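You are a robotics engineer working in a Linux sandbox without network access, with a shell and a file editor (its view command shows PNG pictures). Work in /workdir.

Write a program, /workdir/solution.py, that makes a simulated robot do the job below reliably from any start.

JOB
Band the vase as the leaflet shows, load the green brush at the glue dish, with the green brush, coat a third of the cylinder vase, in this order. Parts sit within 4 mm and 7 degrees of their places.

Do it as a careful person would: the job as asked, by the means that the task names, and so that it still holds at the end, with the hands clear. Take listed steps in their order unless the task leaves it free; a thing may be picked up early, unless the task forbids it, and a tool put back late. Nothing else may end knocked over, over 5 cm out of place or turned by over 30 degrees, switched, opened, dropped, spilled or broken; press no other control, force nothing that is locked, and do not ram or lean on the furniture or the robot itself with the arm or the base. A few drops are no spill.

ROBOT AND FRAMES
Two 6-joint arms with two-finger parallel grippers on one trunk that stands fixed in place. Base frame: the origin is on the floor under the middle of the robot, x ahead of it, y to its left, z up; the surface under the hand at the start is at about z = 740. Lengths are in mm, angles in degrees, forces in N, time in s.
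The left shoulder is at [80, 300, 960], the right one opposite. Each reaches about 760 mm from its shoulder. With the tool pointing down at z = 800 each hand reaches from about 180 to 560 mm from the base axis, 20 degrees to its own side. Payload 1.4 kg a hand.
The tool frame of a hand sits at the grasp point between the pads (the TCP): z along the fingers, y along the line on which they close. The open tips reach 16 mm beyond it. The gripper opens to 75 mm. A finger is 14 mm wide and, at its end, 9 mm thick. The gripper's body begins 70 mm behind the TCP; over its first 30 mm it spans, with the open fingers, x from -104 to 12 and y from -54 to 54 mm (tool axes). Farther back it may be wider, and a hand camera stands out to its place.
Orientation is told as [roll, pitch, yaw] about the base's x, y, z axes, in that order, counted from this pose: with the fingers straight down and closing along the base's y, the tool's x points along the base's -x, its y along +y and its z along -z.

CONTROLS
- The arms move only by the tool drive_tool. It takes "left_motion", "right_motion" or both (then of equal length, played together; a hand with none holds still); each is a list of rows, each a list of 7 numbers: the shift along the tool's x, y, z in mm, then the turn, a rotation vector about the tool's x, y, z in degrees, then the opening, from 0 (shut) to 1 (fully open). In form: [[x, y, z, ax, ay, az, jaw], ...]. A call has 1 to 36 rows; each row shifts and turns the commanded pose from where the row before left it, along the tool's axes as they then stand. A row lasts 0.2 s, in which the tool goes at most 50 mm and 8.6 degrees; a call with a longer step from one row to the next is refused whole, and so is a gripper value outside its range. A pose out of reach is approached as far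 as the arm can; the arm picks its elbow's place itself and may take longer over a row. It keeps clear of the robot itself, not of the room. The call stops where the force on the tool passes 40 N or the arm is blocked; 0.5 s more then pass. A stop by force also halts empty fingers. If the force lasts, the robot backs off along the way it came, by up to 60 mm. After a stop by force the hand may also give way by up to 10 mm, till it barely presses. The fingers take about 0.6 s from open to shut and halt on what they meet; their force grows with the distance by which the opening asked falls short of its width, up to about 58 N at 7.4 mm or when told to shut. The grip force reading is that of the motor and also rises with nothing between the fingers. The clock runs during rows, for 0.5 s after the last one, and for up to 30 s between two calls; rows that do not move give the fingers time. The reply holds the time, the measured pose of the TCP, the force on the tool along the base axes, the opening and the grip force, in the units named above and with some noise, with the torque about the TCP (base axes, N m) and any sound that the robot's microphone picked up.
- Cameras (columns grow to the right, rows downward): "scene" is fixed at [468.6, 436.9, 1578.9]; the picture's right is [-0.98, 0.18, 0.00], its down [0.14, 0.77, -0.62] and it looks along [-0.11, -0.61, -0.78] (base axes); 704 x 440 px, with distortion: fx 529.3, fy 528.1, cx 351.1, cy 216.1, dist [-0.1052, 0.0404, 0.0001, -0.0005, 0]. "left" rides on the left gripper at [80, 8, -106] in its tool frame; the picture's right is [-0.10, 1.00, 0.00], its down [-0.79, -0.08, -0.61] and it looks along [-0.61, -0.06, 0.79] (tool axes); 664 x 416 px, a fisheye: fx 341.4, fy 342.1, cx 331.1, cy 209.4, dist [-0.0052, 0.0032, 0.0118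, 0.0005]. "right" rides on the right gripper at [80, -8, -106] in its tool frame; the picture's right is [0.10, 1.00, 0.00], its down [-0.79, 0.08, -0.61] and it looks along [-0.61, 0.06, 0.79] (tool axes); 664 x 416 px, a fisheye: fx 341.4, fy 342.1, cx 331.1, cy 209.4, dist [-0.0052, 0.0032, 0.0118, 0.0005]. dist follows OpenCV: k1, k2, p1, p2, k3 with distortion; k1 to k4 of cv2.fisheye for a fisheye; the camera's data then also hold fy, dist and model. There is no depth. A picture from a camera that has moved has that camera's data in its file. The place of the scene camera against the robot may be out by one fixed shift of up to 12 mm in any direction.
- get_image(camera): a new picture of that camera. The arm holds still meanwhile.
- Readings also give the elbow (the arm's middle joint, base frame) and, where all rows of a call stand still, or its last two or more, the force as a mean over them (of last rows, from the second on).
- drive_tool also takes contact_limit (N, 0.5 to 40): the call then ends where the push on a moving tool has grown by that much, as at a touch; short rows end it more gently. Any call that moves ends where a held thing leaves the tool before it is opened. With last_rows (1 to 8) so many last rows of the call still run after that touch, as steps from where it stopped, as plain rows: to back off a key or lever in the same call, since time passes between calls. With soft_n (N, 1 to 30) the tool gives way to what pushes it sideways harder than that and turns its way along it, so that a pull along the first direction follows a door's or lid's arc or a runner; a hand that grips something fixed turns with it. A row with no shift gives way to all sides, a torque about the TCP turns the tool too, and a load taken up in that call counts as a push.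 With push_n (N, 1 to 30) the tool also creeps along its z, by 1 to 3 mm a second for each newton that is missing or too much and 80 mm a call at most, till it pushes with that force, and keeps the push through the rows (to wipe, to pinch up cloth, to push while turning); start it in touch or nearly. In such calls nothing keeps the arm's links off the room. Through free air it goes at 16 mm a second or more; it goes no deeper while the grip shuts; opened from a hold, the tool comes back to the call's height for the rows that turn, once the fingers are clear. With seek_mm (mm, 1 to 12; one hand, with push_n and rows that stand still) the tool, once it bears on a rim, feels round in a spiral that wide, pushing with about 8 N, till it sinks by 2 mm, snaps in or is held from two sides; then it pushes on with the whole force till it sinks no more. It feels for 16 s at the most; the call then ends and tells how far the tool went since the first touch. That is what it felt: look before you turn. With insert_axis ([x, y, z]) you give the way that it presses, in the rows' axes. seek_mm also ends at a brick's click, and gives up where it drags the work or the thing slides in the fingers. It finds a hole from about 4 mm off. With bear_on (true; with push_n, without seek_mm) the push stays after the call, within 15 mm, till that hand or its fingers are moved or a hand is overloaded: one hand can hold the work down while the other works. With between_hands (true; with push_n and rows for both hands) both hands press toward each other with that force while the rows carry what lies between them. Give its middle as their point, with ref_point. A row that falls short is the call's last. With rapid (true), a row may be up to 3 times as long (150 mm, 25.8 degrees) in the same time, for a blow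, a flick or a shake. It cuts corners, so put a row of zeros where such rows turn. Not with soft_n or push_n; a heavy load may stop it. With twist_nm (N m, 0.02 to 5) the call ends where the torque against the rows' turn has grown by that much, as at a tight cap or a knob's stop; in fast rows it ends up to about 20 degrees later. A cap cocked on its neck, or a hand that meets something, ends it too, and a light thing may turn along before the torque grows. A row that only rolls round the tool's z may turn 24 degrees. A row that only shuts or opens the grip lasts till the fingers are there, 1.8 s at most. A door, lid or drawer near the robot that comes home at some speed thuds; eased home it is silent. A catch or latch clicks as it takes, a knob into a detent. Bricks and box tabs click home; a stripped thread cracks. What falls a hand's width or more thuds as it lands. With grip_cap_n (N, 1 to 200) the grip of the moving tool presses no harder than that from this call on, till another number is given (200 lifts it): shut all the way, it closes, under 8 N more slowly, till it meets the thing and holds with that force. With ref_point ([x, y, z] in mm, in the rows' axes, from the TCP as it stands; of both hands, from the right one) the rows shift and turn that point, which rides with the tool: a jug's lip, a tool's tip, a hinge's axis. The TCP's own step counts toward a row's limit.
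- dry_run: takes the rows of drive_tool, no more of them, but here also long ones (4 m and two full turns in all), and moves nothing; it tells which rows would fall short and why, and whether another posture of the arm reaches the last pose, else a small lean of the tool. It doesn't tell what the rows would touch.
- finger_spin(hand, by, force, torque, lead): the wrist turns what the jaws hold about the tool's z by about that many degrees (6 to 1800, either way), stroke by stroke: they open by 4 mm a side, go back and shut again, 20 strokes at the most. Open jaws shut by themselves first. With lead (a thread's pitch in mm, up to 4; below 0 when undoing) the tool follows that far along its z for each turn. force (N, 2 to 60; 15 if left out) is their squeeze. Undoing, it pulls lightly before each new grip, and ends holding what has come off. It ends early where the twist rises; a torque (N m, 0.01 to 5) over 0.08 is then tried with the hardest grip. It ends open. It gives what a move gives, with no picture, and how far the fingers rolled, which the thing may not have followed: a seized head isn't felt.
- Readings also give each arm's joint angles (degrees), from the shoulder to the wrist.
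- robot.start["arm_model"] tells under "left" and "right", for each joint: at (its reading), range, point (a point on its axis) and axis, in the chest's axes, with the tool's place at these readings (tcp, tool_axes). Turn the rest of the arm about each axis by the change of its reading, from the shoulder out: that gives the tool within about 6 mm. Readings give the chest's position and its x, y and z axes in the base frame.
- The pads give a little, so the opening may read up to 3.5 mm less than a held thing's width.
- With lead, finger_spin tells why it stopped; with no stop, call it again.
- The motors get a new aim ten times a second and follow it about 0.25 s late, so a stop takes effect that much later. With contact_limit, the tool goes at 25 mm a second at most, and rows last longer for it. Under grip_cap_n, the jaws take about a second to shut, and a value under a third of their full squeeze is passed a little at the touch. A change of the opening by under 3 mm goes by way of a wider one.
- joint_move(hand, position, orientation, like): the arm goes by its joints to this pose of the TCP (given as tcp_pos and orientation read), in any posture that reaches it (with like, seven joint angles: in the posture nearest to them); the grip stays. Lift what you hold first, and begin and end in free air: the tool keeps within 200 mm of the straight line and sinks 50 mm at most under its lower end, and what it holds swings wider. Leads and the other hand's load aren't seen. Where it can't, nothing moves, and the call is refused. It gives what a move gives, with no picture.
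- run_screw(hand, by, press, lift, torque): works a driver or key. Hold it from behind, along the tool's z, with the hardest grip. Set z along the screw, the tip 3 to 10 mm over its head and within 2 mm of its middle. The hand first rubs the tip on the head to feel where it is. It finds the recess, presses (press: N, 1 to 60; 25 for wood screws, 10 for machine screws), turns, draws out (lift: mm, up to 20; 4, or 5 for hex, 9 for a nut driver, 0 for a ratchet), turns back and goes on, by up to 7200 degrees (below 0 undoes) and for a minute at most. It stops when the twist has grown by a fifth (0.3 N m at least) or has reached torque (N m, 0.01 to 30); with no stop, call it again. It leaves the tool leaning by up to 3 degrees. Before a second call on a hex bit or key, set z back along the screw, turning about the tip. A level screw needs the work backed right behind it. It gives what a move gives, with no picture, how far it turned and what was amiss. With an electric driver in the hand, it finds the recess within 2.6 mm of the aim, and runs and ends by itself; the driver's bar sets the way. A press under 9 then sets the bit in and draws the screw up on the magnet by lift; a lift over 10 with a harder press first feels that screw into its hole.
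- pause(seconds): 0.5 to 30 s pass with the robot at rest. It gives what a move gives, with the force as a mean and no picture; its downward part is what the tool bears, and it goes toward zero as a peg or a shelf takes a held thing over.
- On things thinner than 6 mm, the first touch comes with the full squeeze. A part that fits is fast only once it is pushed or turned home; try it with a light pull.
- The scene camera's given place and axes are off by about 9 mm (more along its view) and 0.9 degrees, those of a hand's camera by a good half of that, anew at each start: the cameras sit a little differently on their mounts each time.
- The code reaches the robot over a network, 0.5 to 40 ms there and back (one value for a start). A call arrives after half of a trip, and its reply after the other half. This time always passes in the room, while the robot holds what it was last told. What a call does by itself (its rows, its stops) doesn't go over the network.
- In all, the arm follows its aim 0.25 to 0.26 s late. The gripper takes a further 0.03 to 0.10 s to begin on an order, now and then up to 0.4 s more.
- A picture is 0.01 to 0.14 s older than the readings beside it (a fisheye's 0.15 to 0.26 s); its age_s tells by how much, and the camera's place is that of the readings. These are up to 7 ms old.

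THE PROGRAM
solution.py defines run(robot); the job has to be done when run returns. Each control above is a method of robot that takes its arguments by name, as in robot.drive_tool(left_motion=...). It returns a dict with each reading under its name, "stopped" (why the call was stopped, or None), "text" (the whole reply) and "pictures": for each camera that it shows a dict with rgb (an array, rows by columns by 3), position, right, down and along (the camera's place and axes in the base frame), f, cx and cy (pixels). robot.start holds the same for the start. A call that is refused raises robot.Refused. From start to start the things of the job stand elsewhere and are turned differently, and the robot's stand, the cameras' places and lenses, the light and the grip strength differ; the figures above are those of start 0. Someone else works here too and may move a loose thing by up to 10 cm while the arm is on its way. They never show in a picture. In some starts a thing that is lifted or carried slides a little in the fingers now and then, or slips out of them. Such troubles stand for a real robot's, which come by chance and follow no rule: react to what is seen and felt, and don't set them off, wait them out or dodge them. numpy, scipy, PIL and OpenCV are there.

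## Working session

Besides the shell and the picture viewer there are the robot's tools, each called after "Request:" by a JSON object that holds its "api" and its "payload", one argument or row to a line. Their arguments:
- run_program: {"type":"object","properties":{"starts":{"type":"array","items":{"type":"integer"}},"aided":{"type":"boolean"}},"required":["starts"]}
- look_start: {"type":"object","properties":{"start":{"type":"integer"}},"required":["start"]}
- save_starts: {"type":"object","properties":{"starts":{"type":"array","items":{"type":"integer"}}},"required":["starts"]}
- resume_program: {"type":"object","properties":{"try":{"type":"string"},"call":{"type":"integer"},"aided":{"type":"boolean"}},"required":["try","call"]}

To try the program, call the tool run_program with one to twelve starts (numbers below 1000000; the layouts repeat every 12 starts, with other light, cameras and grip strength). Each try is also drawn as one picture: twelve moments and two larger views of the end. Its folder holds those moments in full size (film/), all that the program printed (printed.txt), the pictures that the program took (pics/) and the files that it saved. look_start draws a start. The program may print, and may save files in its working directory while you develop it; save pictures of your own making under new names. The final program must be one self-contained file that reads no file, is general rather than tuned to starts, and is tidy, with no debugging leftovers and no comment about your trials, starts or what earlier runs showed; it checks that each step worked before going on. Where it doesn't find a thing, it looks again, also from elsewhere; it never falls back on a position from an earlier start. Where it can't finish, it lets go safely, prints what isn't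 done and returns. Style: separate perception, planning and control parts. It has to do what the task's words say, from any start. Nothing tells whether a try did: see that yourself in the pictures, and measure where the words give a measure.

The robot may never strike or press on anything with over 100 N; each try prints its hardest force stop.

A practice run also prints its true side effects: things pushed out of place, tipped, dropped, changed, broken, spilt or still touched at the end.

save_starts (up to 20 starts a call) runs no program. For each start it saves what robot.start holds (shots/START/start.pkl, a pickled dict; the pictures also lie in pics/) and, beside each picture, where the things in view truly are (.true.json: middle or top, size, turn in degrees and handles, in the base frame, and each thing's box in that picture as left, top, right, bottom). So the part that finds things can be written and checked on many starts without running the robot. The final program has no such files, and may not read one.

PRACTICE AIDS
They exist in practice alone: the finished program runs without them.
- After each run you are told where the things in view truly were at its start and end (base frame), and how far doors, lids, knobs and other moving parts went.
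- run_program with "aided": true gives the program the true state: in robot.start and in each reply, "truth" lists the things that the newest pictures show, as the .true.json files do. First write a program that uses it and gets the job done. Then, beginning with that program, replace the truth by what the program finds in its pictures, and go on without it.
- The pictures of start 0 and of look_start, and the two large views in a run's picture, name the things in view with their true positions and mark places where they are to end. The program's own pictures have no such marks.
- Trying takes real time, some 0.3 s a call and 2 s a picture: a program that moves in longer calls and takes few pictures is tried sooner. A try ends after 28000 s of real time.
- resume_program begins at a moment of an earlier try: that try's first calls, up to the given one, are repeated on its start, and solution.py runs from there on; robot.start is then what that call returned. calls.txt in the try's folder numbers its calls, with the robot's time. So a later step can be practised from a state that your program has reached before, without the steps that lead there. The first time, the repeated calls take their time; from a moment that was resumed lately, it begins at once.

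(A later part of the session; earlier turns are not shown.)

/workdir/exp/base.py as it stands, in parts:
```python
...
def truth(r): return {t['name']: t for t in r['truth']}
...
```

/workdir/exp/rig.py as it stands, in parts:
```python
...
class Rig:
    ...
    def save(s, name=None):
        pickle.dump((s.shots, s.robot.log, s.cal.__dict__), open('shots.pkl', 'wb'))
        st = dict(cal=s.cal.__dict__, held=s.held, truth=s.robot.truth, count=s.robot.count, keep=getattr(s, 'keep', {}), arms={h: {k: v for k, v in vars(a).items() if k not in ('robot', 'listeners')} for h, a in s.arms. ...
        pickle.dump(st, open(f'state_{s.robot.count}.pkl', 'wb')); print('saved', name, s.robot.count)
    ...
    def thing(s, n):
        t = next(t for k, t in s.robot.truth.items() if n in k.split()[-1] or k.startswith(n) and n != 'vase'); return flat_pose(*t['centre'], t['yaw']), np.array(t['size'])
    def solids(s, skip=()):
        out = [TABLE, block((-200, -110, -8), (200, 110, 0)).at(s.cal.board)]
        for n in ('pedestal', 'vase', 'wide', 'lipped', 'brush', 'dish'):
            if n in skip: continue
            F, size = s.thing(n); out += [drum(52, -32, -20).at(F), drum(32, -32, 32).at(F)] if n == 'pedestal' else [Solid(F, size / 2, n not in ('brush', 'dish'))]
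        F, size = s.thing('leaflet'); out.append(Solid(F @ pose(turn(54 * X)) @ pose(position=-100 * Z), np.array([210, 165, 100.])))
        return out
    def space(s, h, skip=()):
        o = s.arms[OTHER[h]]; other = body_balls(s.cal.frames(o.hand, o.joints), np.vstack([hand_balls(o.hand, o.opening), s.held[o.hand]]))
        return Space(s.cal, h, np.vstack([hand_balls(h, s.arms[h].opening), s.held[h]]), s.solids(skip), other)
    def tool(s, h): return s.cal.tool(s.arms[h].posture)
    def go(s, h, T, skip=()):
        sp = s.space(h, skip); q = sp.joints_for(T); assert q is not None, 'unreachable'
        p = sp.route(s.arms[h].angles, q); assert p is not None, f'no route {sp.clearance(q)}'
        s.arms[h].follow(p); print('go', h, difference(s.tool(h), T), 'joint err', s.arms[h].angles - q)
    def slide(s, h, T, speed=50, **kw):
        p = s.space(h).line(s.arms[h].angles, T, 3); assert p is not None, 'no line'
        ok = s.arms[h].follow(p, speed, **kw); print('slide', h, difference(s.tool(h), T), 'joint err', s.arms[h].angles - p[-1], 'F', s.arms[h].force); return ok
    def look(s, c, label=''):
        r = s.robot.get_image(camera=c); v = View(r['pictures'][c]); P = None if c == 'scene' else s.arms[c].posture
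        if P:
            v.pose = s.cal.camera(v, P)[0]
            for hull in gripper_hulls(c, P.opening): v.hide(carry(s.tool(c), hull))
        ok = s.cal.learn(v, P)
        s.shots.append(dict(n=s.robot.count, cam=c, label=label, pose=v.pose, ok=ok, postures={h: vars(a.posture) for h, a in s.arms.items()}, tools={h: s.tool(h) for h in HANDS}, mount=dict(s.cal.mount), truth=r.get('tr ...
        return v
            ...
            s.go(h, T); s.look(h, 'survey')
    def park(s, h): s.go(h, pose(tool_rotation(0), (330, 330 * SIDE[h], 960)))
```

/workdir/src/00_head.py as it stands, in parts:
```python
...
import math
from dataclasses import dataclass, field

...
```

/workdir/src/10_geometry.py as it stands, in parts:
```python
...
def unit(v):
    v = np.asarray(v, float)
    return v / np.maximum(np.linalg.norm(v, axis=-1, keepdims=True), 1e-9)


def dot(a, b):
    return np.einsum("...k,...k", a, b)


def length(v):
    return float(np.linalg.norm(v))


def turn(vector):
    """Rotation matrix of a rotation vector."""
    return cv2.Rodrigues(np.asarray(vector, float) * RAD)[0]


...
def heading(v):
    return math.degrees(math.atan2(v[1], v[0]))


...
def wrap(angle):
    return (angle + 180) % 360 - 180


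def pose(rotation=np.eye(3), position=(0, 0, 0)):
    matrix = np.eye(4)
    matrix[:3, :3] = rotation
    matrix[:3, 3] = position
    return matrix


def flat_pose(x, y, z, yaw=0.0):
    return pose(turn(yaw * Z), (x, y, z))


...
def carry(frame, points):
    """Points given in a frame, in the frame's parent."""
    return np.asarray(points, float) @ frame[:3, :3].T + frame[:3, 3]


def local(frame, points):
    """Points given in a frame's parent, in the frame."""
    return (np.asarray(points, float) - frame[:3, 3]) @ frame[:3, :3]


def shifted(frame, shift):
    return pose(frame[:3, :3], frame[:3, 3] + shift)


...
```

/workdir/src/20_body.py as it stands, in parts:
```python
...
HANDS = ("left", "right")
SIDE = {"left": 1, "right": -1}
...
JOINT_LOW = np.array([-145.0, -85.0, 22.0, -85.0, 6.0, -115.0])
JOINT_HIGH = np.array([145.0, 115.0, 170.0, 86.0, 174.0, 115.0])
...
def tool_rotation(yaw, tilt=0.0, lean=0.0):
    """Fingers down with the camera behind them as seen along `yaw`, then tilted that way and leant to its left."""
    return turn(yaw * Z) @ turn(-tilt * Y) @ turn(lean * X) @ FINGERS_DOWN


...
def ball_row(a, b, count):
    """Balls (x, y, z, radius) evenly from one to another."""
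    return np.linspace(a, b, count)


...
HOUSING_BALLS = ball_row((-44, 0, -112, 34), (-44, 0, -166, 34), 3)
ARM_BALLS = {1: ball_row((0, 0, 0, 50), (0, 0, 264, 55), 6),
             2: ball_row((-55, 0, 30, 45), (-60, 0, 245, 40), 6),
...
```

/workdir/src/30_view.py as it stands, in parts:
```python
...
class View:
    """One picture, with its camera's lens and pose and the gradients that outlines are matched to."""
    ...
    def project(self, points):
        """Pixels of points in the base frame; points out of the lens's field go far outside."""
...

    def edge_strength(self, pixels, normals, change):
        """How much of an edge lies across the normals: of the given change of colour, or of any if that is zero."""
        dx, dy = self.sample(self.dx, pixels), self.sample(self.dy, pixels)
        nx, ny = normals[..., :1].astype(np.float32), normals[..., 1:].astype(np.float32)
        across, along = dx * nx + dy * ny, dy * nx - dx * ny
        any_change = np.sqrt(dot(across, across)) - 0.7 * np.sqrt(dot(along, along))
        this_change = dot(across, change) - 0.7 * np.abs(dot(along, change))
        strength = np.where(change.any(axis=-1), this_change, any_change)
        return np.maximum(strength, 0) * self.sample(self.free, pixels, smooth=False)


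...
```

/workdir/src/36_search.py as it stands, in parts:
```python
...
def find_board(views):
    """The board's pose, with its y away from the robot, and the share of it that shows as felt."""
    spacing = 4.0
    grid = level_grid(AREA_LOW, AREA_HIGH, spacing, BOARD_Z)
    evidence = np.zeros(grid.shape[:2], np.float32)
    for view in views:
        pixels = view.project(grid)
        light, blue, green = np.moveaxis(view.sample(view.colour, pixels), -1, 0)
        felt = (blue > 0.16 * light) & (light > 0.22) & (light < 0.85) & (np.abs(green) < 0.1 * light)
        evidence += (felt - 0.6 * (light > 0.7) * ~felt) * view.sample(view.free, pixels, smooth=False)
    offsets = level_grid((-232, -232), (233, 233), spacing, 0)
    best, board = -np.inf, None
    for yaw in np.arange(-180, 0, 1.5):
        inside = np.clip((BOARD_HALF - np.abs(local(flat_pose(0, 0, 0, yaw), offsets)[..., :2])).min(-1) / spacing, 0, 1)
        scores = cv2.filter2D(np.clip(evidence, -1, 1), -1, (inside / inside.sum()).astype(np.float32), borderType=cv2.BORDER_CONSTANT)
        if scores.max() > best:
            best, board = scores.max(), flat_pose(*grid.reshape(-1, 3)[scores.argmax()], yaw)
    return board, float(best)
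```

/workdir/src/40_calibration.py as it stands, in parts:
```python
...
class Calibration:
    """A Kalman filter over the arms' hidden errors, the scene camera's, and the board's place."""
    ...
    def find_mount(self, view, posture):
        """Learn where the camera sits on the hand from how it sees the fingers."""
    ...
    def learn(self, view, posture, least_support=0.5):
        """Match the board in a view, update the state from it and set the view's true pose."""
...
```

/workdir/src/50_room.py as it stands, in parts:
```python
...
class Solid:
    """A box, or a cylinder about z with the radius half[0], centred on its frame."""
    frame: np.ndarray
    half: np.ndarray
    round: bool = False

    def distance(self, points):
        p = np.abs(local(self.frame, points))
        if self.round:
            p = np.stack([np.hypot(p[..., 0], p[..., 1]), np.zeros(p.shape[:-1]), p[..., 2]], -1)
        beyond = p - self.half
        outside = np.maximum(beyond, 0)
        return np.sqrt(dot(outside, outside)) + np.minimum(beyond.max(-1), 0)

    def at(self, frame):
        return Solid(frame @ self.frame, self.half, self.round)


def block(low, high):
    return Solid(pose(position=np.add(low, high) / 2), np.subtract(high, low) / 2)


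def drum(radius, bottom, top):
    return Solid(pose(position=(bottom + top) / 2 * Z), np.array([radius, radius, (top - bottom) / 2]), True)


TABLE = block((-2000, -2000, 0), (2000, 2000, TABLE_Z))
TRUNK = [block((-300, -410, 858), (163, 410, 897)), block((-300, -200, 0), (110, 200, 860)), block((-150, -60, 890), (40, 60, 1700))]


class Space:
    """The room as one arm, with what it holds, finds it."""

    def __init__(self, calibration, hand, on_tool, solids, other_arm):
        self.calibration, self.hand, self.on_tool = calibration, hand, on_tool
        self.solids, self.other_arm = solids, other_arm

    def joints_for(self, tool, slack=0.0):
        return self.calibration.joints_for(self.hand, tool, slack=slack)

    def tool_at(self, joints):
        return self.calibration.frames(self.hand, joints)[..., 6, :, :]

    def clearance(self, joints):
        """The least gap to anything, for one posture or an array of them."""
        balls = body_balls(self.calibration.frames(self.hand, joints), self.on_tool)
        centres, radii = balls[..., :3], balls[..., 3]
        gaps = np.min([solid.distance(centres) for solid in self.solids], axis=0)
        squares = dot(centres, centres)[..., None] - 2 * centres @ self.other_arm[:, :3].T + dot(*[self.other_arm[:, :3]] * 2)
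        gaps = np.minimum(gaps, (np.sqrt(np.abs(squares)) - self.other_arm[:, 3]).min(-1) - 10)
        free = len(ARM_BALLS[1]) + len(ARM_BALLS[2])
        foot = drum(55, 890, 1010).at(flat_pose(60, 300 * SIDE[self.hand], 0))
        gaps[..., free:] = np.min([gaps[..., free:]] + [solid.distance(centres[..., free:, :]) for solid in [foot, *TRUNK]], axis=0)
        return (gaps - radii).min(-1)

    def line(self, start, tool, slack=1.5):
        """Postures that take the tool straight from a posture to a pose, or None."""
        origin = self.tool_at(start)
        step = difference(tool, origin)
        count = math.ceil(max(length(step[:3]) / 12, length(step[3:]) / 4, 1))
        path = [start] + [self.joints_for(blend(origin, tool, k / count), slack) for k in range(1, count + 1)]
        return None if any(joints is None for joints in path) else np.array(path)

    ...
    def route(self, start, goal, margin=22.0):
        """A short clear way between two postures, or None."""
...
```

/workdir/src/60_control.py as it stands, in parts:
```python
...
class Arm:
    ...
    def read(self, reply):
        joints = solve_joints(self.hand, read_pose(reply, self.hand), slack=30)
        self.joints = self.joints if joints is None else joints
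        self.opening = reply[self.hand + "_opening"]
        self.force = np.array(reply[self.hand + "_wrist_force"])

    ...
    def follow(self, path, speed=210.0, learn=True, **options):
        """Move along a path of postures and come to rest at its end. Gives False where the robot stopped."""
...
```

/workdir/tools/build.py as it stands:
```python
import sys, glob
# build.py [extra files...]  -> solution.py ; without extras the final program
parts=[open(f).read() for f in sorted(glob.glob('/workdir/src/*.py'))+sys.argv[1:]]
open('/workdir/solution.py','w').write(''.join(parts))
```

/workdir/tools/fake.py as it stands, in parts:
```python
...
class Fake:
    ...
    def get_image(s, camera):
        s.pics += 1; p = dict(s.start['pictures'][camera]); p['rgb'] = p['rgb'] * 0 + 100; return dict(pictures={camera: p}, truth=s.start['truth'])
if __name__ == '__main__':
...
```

```bash
cd /workdir && sed -i 's/ & (light > 0.22) & (light < 0.85) & / \& (light > 0.22) \& /' src/36_search.py && python - <<'E'
import re
p='/workdir/src/30_view.py'; s=open(p).read()
s=s.replace('''    def edge_strength(self''','''    def hide_balls(self, balls):
        """Mark what some balls (x, y, z, radius) cover as not to be looked at."""
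        depths = local(self.pose, balls[:, :3])[:, 2]
        ahead = balls[depths > balls[:, 3]]
        scales = np.linalg.norm(ahead[:, :3] - self.eye, axis=1) if self.fisheye else depths[depths > balls[:, 3]]
        for pixel, radius in zip(self.project(ahead[:, :3]), 1.15 * self.focal[0] * ahead[:, 3] / scales + 2):
            cv2.circle(self.free, np.round(pixel).astype(int).tolist(), round(radius), 0, -1)

    def edge_strength(self''')
open(p,'w').write(s)
E
cat > src/52_plans.py <<'E'


# ======================================================================================
# Planning: where to look from
# ======================================================================================

def bearing_from(hand, point):
    return heading(np.asarray(point) - (60, 300 * SIDE[hand], 0))


def joint_margin(joints):
    return float(np.minimum(joints - JOINT_LOW, JOINT_HIGH - joints).min())


def viewpoints(space, point, distance, elevation, bearing=None):
    """Postures from which the hand's camera has a point in plain view, those nearest to the wish first."""
    mount = space.calibration.mount[space.hand]
    aim = mount[:3, :3] @ turn(15 * X) @ Z
    ahead = bearing_from(space.hand, point)
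    bearing = ahead if bearing is None else bearing
    options = itertools.product(ahead + np.arange(-100, 101, 12.5), range(-30, 70, 8), (1.0, 1.2, 1.45, 1.8))
    def cost(option):
        yaw, tilt, farther = option
        return abs(wrap(yaw - bearing)) * 0.6 + abs(67 - tilt - elevation) + 60 * (farther - 1)
    for yaw, tilt, farther in sorted(options, key=cost):
        rotation = tool_rotation(yaw, tilt)
        eye = point - rotation @ aim * distance * farther
        joints = space.joints_for(pose(rotation, eye - rotation @ mount[:3, 3]))
        if joints is not None and joint_margin(joints) > 3 and space.clearance(joints) > 25 and space.in_sight(eye, point):
            yield joints
E
python - <<'E'
p='/workdir/src/50_room.py'; s=open(p).read()
s=s.replace('''        squares = dot(centres, centres)[..., None] - 2 * centres @ self.other_arm[:, :3].T + dot(*[self.other_arm[:, :3]] * 2)
        gaps = np.minimum(gaps, (np.sqrt(np.abs(squares)) - self.other_arm[:, 3]).min(-1) - 10)
''','''        gaps = np.minimum(gaps, ball_distance(centres, self.other_arm) - 10)
''')
s=s.replace('''class Space:''','''def ball_distance(points, balls):
    squares = dot(points, points)[..., None] - 2 * points @ balls[:, :3].T + dot(balls[:, :3], balls[:, :3])
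    return (np.sqrt(np.abs(squares)) - balls[:, 3]).min(-1)


class Space:''')
s=s.replace('''    def line(self, start''','''    def in_sight(self, eye, point):
        """Whether nothing stands between an eye and the surroundings of a point."""
        sight = np.linspace(eye, point + 75 * unit(eye - point), 14)
        gaps = [solid.distance(sight) for solid in self.solids + TRUNK if solid.opaque] + [ball_distance(sight, self.other_arm)]
        return np.min(gaps) > 15

    def line(self, start''')
s=s.replace('''    round: bool = False
''','''    round: bool = False
    opaque: bool = True
''').replace("return Solid(frame @ self.frame, self.half, self.round)","return replace(self, frame=frame @ self.frame)")
open(p,'w').write(s)
p='/workdir/src/00_head.py'; s=open(p).read(); s=s.replace('dataclass, field','dataclass, field, replace'); open(p,'w').write(s)
E
cat > exp/g1.py <<'E'
def run(robot):
    g = Rig(robot); g.cal = Calibration()
    try:
        for h in HANDS: g.cal.find_mount(View(robot.start['pictures'][h]), g.arms[h].posture)
        v = View(robot.start['pictures']['scene']); b, sc = find_board([v]); g.cal.state[54:] = b[0, 3], b[1, 3], heading(b[:3, 0]); g.cal.covariance[54:, 54:] = np.diag([30., 30, 3]) ** 2; print(sc, g.cal.learn(v, None))
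        real = g.solids
        def unknown(skip=()):
            return [TABLE, replace(block((-420, -200, 0), (320, 200, 150)).at(g.cal.board), opaque=False), Solid(g.cal.board @ pose(position=(0, 225, 124)) @ pose(turn(54 * X)) @ pose(position=-100 * Z), np.array([330, 190, 100.]), opaque=False)]
        def view(h, p, d, e, b=None, label=''):
            t = time.process_time(); sp = g.space(h)
            for q in itertools.islice(viewpoints(sp, p, d, e, b), 4):
                path = sp.route(g.arms[h].angles, q)
                if path is not None: break
            else: print('no view', label); return
            print('plan', round(time.process_time() - t, 1), q, 'dist', round(length((sp.tool_at(q) @ g.cal.mount[h])[:3, 3] - p)))
            g.arms[h].follow(path); g.look(h, label)
        g.solids = unknown
        for h in HANDS: g.slide(h, shifted(g.tool(h), [-40, 0, 70]), 200)
        view('right', carry(g.cal.board, (0, 0, 0)), 380, 55, label='survey'); view('right', carry(g.cal.board, (170, -20, 0)), 330, 75, label='survey'); g.park('right')
        view('left', carry(g.cal.board, (0, 0, 0)), 380, 55, label='survey'); view('left', carry(g.cal.board, (-250, 0, 0)), 330, 55, label='survey'); g.park('left'); g.look('scene', 'survey')
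        print('board', g.cal.state[54:], g.robot.truth['vase project board']['centre'], g.robot.truth['vase project board']['yaw'])
        g.solids = real
        for h, names in (('right', ('lipped', 'wide', 'brush', 'pedestal', 'vase')), ('left', ('vase', 'dish'))):
            for n in names:
                F, size = g.thing(n); view(h, F[:3, 3], 230 if n in ('vase', 'dish', 'brush') else 190, 30 if n == 'vase' else 45, label=n)
            if h == 'right': g.park(h)
    finally:
        g.save('end')
E
python tools/build.py exp/rig.py exp/g1.py && sed -i "s/p\['rgb'\] = p\['rgb'\] \* 0 + 100/p['rgb'] = p['rgb'] * 0 + 100/" tools/fake.py && for i in 0 1 2 10; do python tools/fake.py $i 2>&1 | grep -v look | tail -24; done
```

```text
0.6572384238243103 True
slide left [ 0.41  0.3   2.53  0.   -0.39 -0.04] joint err [ 0.05 -0.31 -0.24  0.16  0.    0.08] F [-0.5 -0.1  0.6]
slide right [ 0.41 -0.17  2.53 -0.   -0.39  0.02] joint err [-0.03 -0.31 -0.24  0.17 -0.   -0.04] F [-0.1 -0.4 -0.5]
no view survey
no view survey
saved end 2
Traceback (most recent call last):
  File "/workdir/tools/fake.py", line 29, in <module>
    run(f); print('time', f.t, 'calls', f.calls, 'pics', f.pics)
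    ~~~^^^
  File "<string>", line 1030, in run
  File "<string>", line 1011, in park
  File "<string>", line 991, in go
AssertionError: no route 12.0
0.5504019856452942 True
slide left [ 0.41 -0.45  2.54 -0.   -0.39  0.05] joint err [-0.07 -0.31 -0.24  0.16 -0.   -0.12] F [ 0.6 -0.2  0.2]
slide right [ 0.44  0.22  1.61  0.   -0.27 -0.03] joint err [ 0.04 -0.19 -0.24  0.17 -0.    0.08] F [-0.5  0.  -1.1]
plan 0.0 [33.74  8.93 93.74 67.5  89.91 -0.53] dist 380
plan 0.0 [ 31.59   4.97 106.73  74.63  90.03  -0.24] dist 330
go right [ 1.97 -0.48 -0.7   0.07 -0.14  0.12] joint err [-0.08  0.33 -0.25 -0.21 -0.09 -0.2 ]
plan 0.0 [-45.2   25.95  70.95  73.26  90.24   1.35] dist 380
plan 0.0 [-19.03  49.66  41.6   78.9   90.15   0.85] dist 330
go left [-0.64  0.25  0.67 -0.04 -0.43 -0.16] joint err [ 0.08 -0.54  0.41 -0.3   0.09  0.24]
board [ 405.22  -64.7  -135.48] [410.0, -49.0, 756.0] -135.0
plan 0.0 [ 11.97  17.38 121.28  23.39  90.21   0.66] dist 190
plan 0.1 [ 41.35  11.47 127.49  39.25  90.03   0.81] dist 190
plan 0.0 [46.66 23.89 99.72 38.46 90.11  0.35] dist 230
plan 0.0 [30.43 34.24 88.93 38.9  90.16  0.5 ] dist 190
plan 0.0 [22.03 37.7  77.2  31.02 90.17  0.25] dist 230
go right [-2.29  0.03  1.33  0.04 -0.05  0.11] joint err [-0.04 -0.56  0.35  0.17 -0.04 -0.15]
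plan 0.0 [-34.27  57.13  43.47  45.31  90.15   0.22] dist 230
plan 0.0 [-14.33  58.24  54.14  33.54  90.15   0.22] dist 230
saved end 28
time 41.00000000000004 calls 16 pics 12
0.6597456336021423 True
slide left [ 0.41  0.33  2.53  0.   -0.38 -0.04] joint err [ 0.05 -0.31 -0.24  0.16  0.    0.09] F [-0.5  0.1 -0.3]
slide right [ 0.41 -0.47  2.53 -0.   -0.39  0.06] joint err [-0.07 -0.31 -0.24  0.17 -0.   -0.13] F [-0.2 -0.7 -0.1]
plan 0.0 [25.39 24.41 75.51 70.24 90.07  0.39] dist 380
plan 0.0 [ 4.91 30.53 74.77 72.95 90.02  0.6 ] dist 330
go right [-1.06 -0.77  0.55 -0.12 -0.28  0.22] joint err [-0.08 -0.5   0.41 -0.21  0.09 -0.3 ]
plan 0.0 [-41.72  32.44  66.06  63.57  90.3    0.93] dist 380
plan 0.0 [-18.34  22.31  86.09  61.76  90.13   0.75] dist 330
go left [-1.77 -0.19  0.18 -0.24  0.25 -0.22] joint err [ 0.08 -0.14  0.17  0.25  0.22  0.3 ]
board [492.04 -98.61 -89.37] [480.0, -96.0, 756.0] -89.0
saved end 13
Traceback (most recent call last):
  File "/workdir/tools/fake.py", line 29, in <module>
    run(f); print('time', f.t, 'calls', f.calls, 'pics', f.pics)
    ~~~^^^
  File "<string>", line 1036, in run
  File "<string>", line 1021, in view
  File "<string>", line 987, in space
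  File "<string>", line 983, in solids
  File "<string>", line 977, in thing
StopIteration
0.8808327913284302 True
slide left [ 0.41  0.43  2.54  0.   -0.39 -0.05] joint err [ 0.07 -0.31 -0.24  0.17  0.    0.12] F [-0.3  0.1 -0.1]
slide right [ 0.4  -0.33  2.53 -0.   -0.39  0.04] joint err [-0.05 -0.31 -0.24  0.16 -0.   -0.09] F [0.1 0.  0.5]
plan 0.0 [34.81 19.45 82.08 68.64 89.67 -1.86] dist 380
plan 0.0 [33.59 14.74 96.45 75.13 90.19 -1.76] dist 330
go right [-0.    0.18 -0.19  0.2  -0.19  0.02] joint err [-0.08 -0.16  0.19 -0.21 -0.22 -0.1 ]
plan 0.0 [-39.93  25.31  72.95  71.9   90.09   0.51] dist 380
plan 0.1 [-13.81  24.86  75.38  61.84  90.18   0.56] dist 396
go left [-1.56  0.92  0.05  0.16  0.24 -0.12] joint err [ 0.08 -0.12  0.17  0.17 -0.19  0.2 ]
board [ 435.55  -20.16 -134.28] [445.0, -14.0, 756.0] -135.0
plan 0.0 [ 22.93  25.57 110.55  25.93  89.79  -0.63] dist 190
plan 0.0 [ 40.11  17.16 122.26  22.62  89.77  -0.71] dist 190
plan 0.0 [41.43 39.33 81.24 41.51 89.76 -0.72] dist 230
plan 0.1 [43.84 55.19 61.26 21.39 89.57 -0.47] dist 228
plan 0.0 [34.39 57.23 56.89 15.67 89.52 -0.4 ] dist 230
go right [-2.65 -0.92  1.6  -0.23 -0.01  0.01] joint err [-0.09 -0.61  0.35  0.23  0.24 -0.1 ]
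plan 0.0 [-16.8   45.31  64.6   36.01  89.88  -0.17] dist 230
plan 0.0 [ 0.27 51.46 62.42 40.11 89.91 -0.19] dist 230
saved end 28
time 40.80000000000004 calls 16 pics 12
```

```bash
cd /workdir && python - <<'E'
p='/workdir/exp/rig.py'; s=open(p).read()
s=s.replace("s.go(h, pose(tool_rotation(0), (330, 330 * SIDE[h], 960)))","s.go(h, pose(tool_rotation(0), (275, 320 * SIDE[h], 985)))")
s=s.replace("        F, size = s.thing('leaflet'); out","        F = s.thing('leaflet')[0] if 'vase leaflet' in s.robot.truth else s.cal.board @ pose(position=(0, 246, 124))\n        out")
open(p,'w').write(s)
p='/workdir/exp/g1.py'; s=open(p).read()
s=s.replace("g.slide(h, shifted(g.tool(h), [-40, 0, 70]), 200)","g.slide(h, pose(tool_rotation(0), (275, 320 * SIDE[h], 985)), 200)")
open(p,'w').write(s)
E
python tools/build.py exp/rig.py exp/g1.py; for i in 0 1 2 3 4 5 6 7 8 9 10 11; do echo == $i; python tools/fake.py $i 2>&1 | grep -E "no view|Error|time" ; done
```

```text
== 0
no view survey
no view survey
time 37.4 calls 14 pics 10
== 1
time 42.400000000000055 calls 16 pics 12
== 2
time 42.60000000000006 calls 16 pics 12
== 3
time 47.20000000000011 calls 16 pics 12
== 4
no view survey
no view survey
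time 38.40000000000001 calls 14 pics 10
== 5
no view survey
no view survey
time 37.6 calls 14 pics 10
== 6
time 43.60000000000007 calls 16 pics 12
== 7
time 41.800000000000054 calls 16 pics 12
== 8
time 42.80000000000006 calls 16 pics 12
== 9
time 42.00000000000006 calls 16 pics 12
== 10
time 42.40000000000006 calls 16 pics 12
== 11
time 42.600000000000065 calls 16 pics 12
```

```bash
cd /workdir && sed -i "s/                path = sp.route(g.arms\[h\].angles, q)/                path = sp.route(g.arms[h].angles, q); path is None and print('no route', q, sp.clearance(q), sp.clearance(g.arms[h].angles))/" exp/g1.py && python tools/build.py exp/rig.py exp/g1.py; python tools/fake.py 5 2>&1 | head -20
```

```text
0.7719785571098328 True
slide left [-1.85  0.98 -0.04  0.17  0.21 -0.09] joint err [ 0.11 -0.2   0.24  0.16 -0.19  0.2 ] F [-0.3 -0.1  0.8]
slide right [ 0.2  -0.07  1.69  0.16 -0.29  0.09] joint err [-0.11 -0.2  -0.24  0.17 -0.19 -0.2 ] F [-0.4  0.4  0.1]
no view survey
no view survey
go right [-0.32  0.1  -2.49 -0.24  0.43 -0.13] joint err [ 0.17  0.3   0.35 -0.24  0.27  0.3 ]
plan 0.0 [-50.37  28.33  68.52  73.31  90.22   1.25] dist 380
look 5 left survey False
plan 0.1 [-22.69  36.75  52.15  81.25  90.22   1.27] dist 396
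look 7 left survey False
go left [-0.92  0.89  0.12  0.21 -0.29 -0.18] joint err [ 0.06 -0.46  0.36 -0.21 -0.19  0.24]
look 9 scene survey False
board [ 370.95  -92.79 -135.52] [375.0, -85.0, 756.0] -135.0
plan 0.0 [  4.79   1.98 139.05  21.01  90.04   0.11] dist 190
look 11 right lipped False
plan 0.5 [ 43.02  23.31 116.9   54.03  87.97   8.11] dist 190
look 13 right wide False
plan 0.2 [57.92 35.91 86.55 63.86 90.02 -0.14] dist 230
look 15 right brush False
plan 0.1 [48.34 68.74 26.11 67.22 90.02  0.05] dist 190
```

```bash
cd /workdir && python - <<'E'
p='/workdir/src/20_body.py'; s=open(p).read()
s=s.replace("ball_row((0, 0, 0, 50), (0, 0, 264, 55), 6)","ball_row((0, 0, 80, 50), (0, 0, 264, 55), 5)")
open(p,'w').write(s)
p='/workdir/src/50_room.py'; s=open(p).read()
s=s.replace("block((-150, -60, 890), (40, 60, 1700))]","block((-150, -60, 890), (40, 60, 1700)),\n         *(drum(58, 890, 1015).at(flat_pose(65, 300 * side, 0)) for side in (-1, 1))]")
s=s.replace("        foot = drum(55, 890, 1010).at(flat_pose(60, 300 * SIDE[self.hand], 0))\n","").replace("for solid in [foot, *TRUNK]]","for solid in TRUNK]")
open(p,'w').write(s)
E
python tools/build.py exp/rig.py exp/g1.py; for i in 0 4 5; do echo == $i; python tools/fake.py $i 2>&1 | grep -E "no view|Error|time|plan" ; done
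```

```text
== 0
plan 0.0 [ 20.17  -2.58 108.58  64.17  89.79  -1.16] dist 380
plan 0.0 [  2.66  -1.81 116.51  71.62  90.08  -0.75] dist 330
plan 0.0 [-53.92  29.25  71.75  61.08  90.12   0.36] dist 380
plan 0.0 [-28.57  24.18  76.45  61.45  90.15   0.46] dist 396
plan 0.0 [ -7.08   8.07 134.74  27.31  90.12   0.65] dist 190
plan 0.3 [  9.51  16.52 131.63  46.2   89.83   0.66] dist 190
plan 0.0 [ 37.08   5.97 125.63  30.45  90.08   0.23] dist 230
plan 0.1 [  9.18   8.7  120.6   32.76  90.08   0.23] dist 228
plan 0.0 [24.67 23.27 99.13 23.52 90.1   0.15] dist 230
plan 0.0 [-39.32  40.29  71.55  34.08  89.83  -0.25] dist 230
plan 0.2 [-25.15  57.24  51.82  44.94  89.88  -0.25] dist 230
time 42.20000000000005 calls 16 pics 12
== 4
plan 0.0 [ 22.91  -6.92 111.21  65.87  89.72  -1.59] dist 380
plan 0.0 [  9.58  -8.84 121.28  73.89  90.14  -1.28] dist 330
plan 0.0 [-54.52  27.57  75.84  58.67  90.27   0.83] dist 380
plan 0.0 [-28.54  26.69  74.38  61.01  90.3    0.91] dist 396
plan 0.3 [-31.47  22.54 123.31  48.51  89.94   0.23] dist 190
plan 0.3 [ 16.82  15.69 130.27  48.41  89.93   0.26] dist 190
plan 0.1 [ 43.39   4.45 131.4   26.77  85.42 -14.16] dist 230
plan 0.1 [  8.38   8.3  119.78  33.98  89.97  -0.08] dist 228
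plan 0.0 [ 19.78  13.23 111.8   20.88  89.95  -0.07] dist 230
plan 0.0 [-43.95  50.43  54.4   41.1   90.08   0.12] dist 230
plan 0.2 [-24.77  63.75  40.46  49.79  90.06   0.12] dist 230
time 43.000000000000064 calls 16 pics 12
== 5
plan 0.0 [ 32.28  -1.68 104.75  67.09  89.76  -1.37] dist 380
plan 0.0 [ 29.06  -5.54 116.61  75.26  90.12  -1.16] dist 330
plan 0.0 [-50.37  28.33  68.52  73.31  90.22   1.25] dist 380
plan 0.0 [-22.69  36.75  52.15  81.25  90.22   1.27] dist 396
plan 0.0 [  4.79   1.98 139.05  21.01  90.04   0.11] dist 190
plan 0.3 [ 43.02  23.31 116.9   54.03  87.97   8.11] dist 190
plan 0.2 [57.92 35.91 86.55 63.86 90.02 -0.14] dist 230
plan 0.0 [48.34 68.74 26.11 67.22 90.02  0.05] dist 190
plan 0.1 [27.08 26.39 92.58 26.95 89.92 -0.12] dist 230
plan 0.0 [-35.1   39.13  72.96  33.83  90.16   0.24] dist 230
plan 0.2 [-17.94  60.93  48.98  36.01  90.14   0.21] dist 230
time 43.20000000000007 calls 16 pics 12
```

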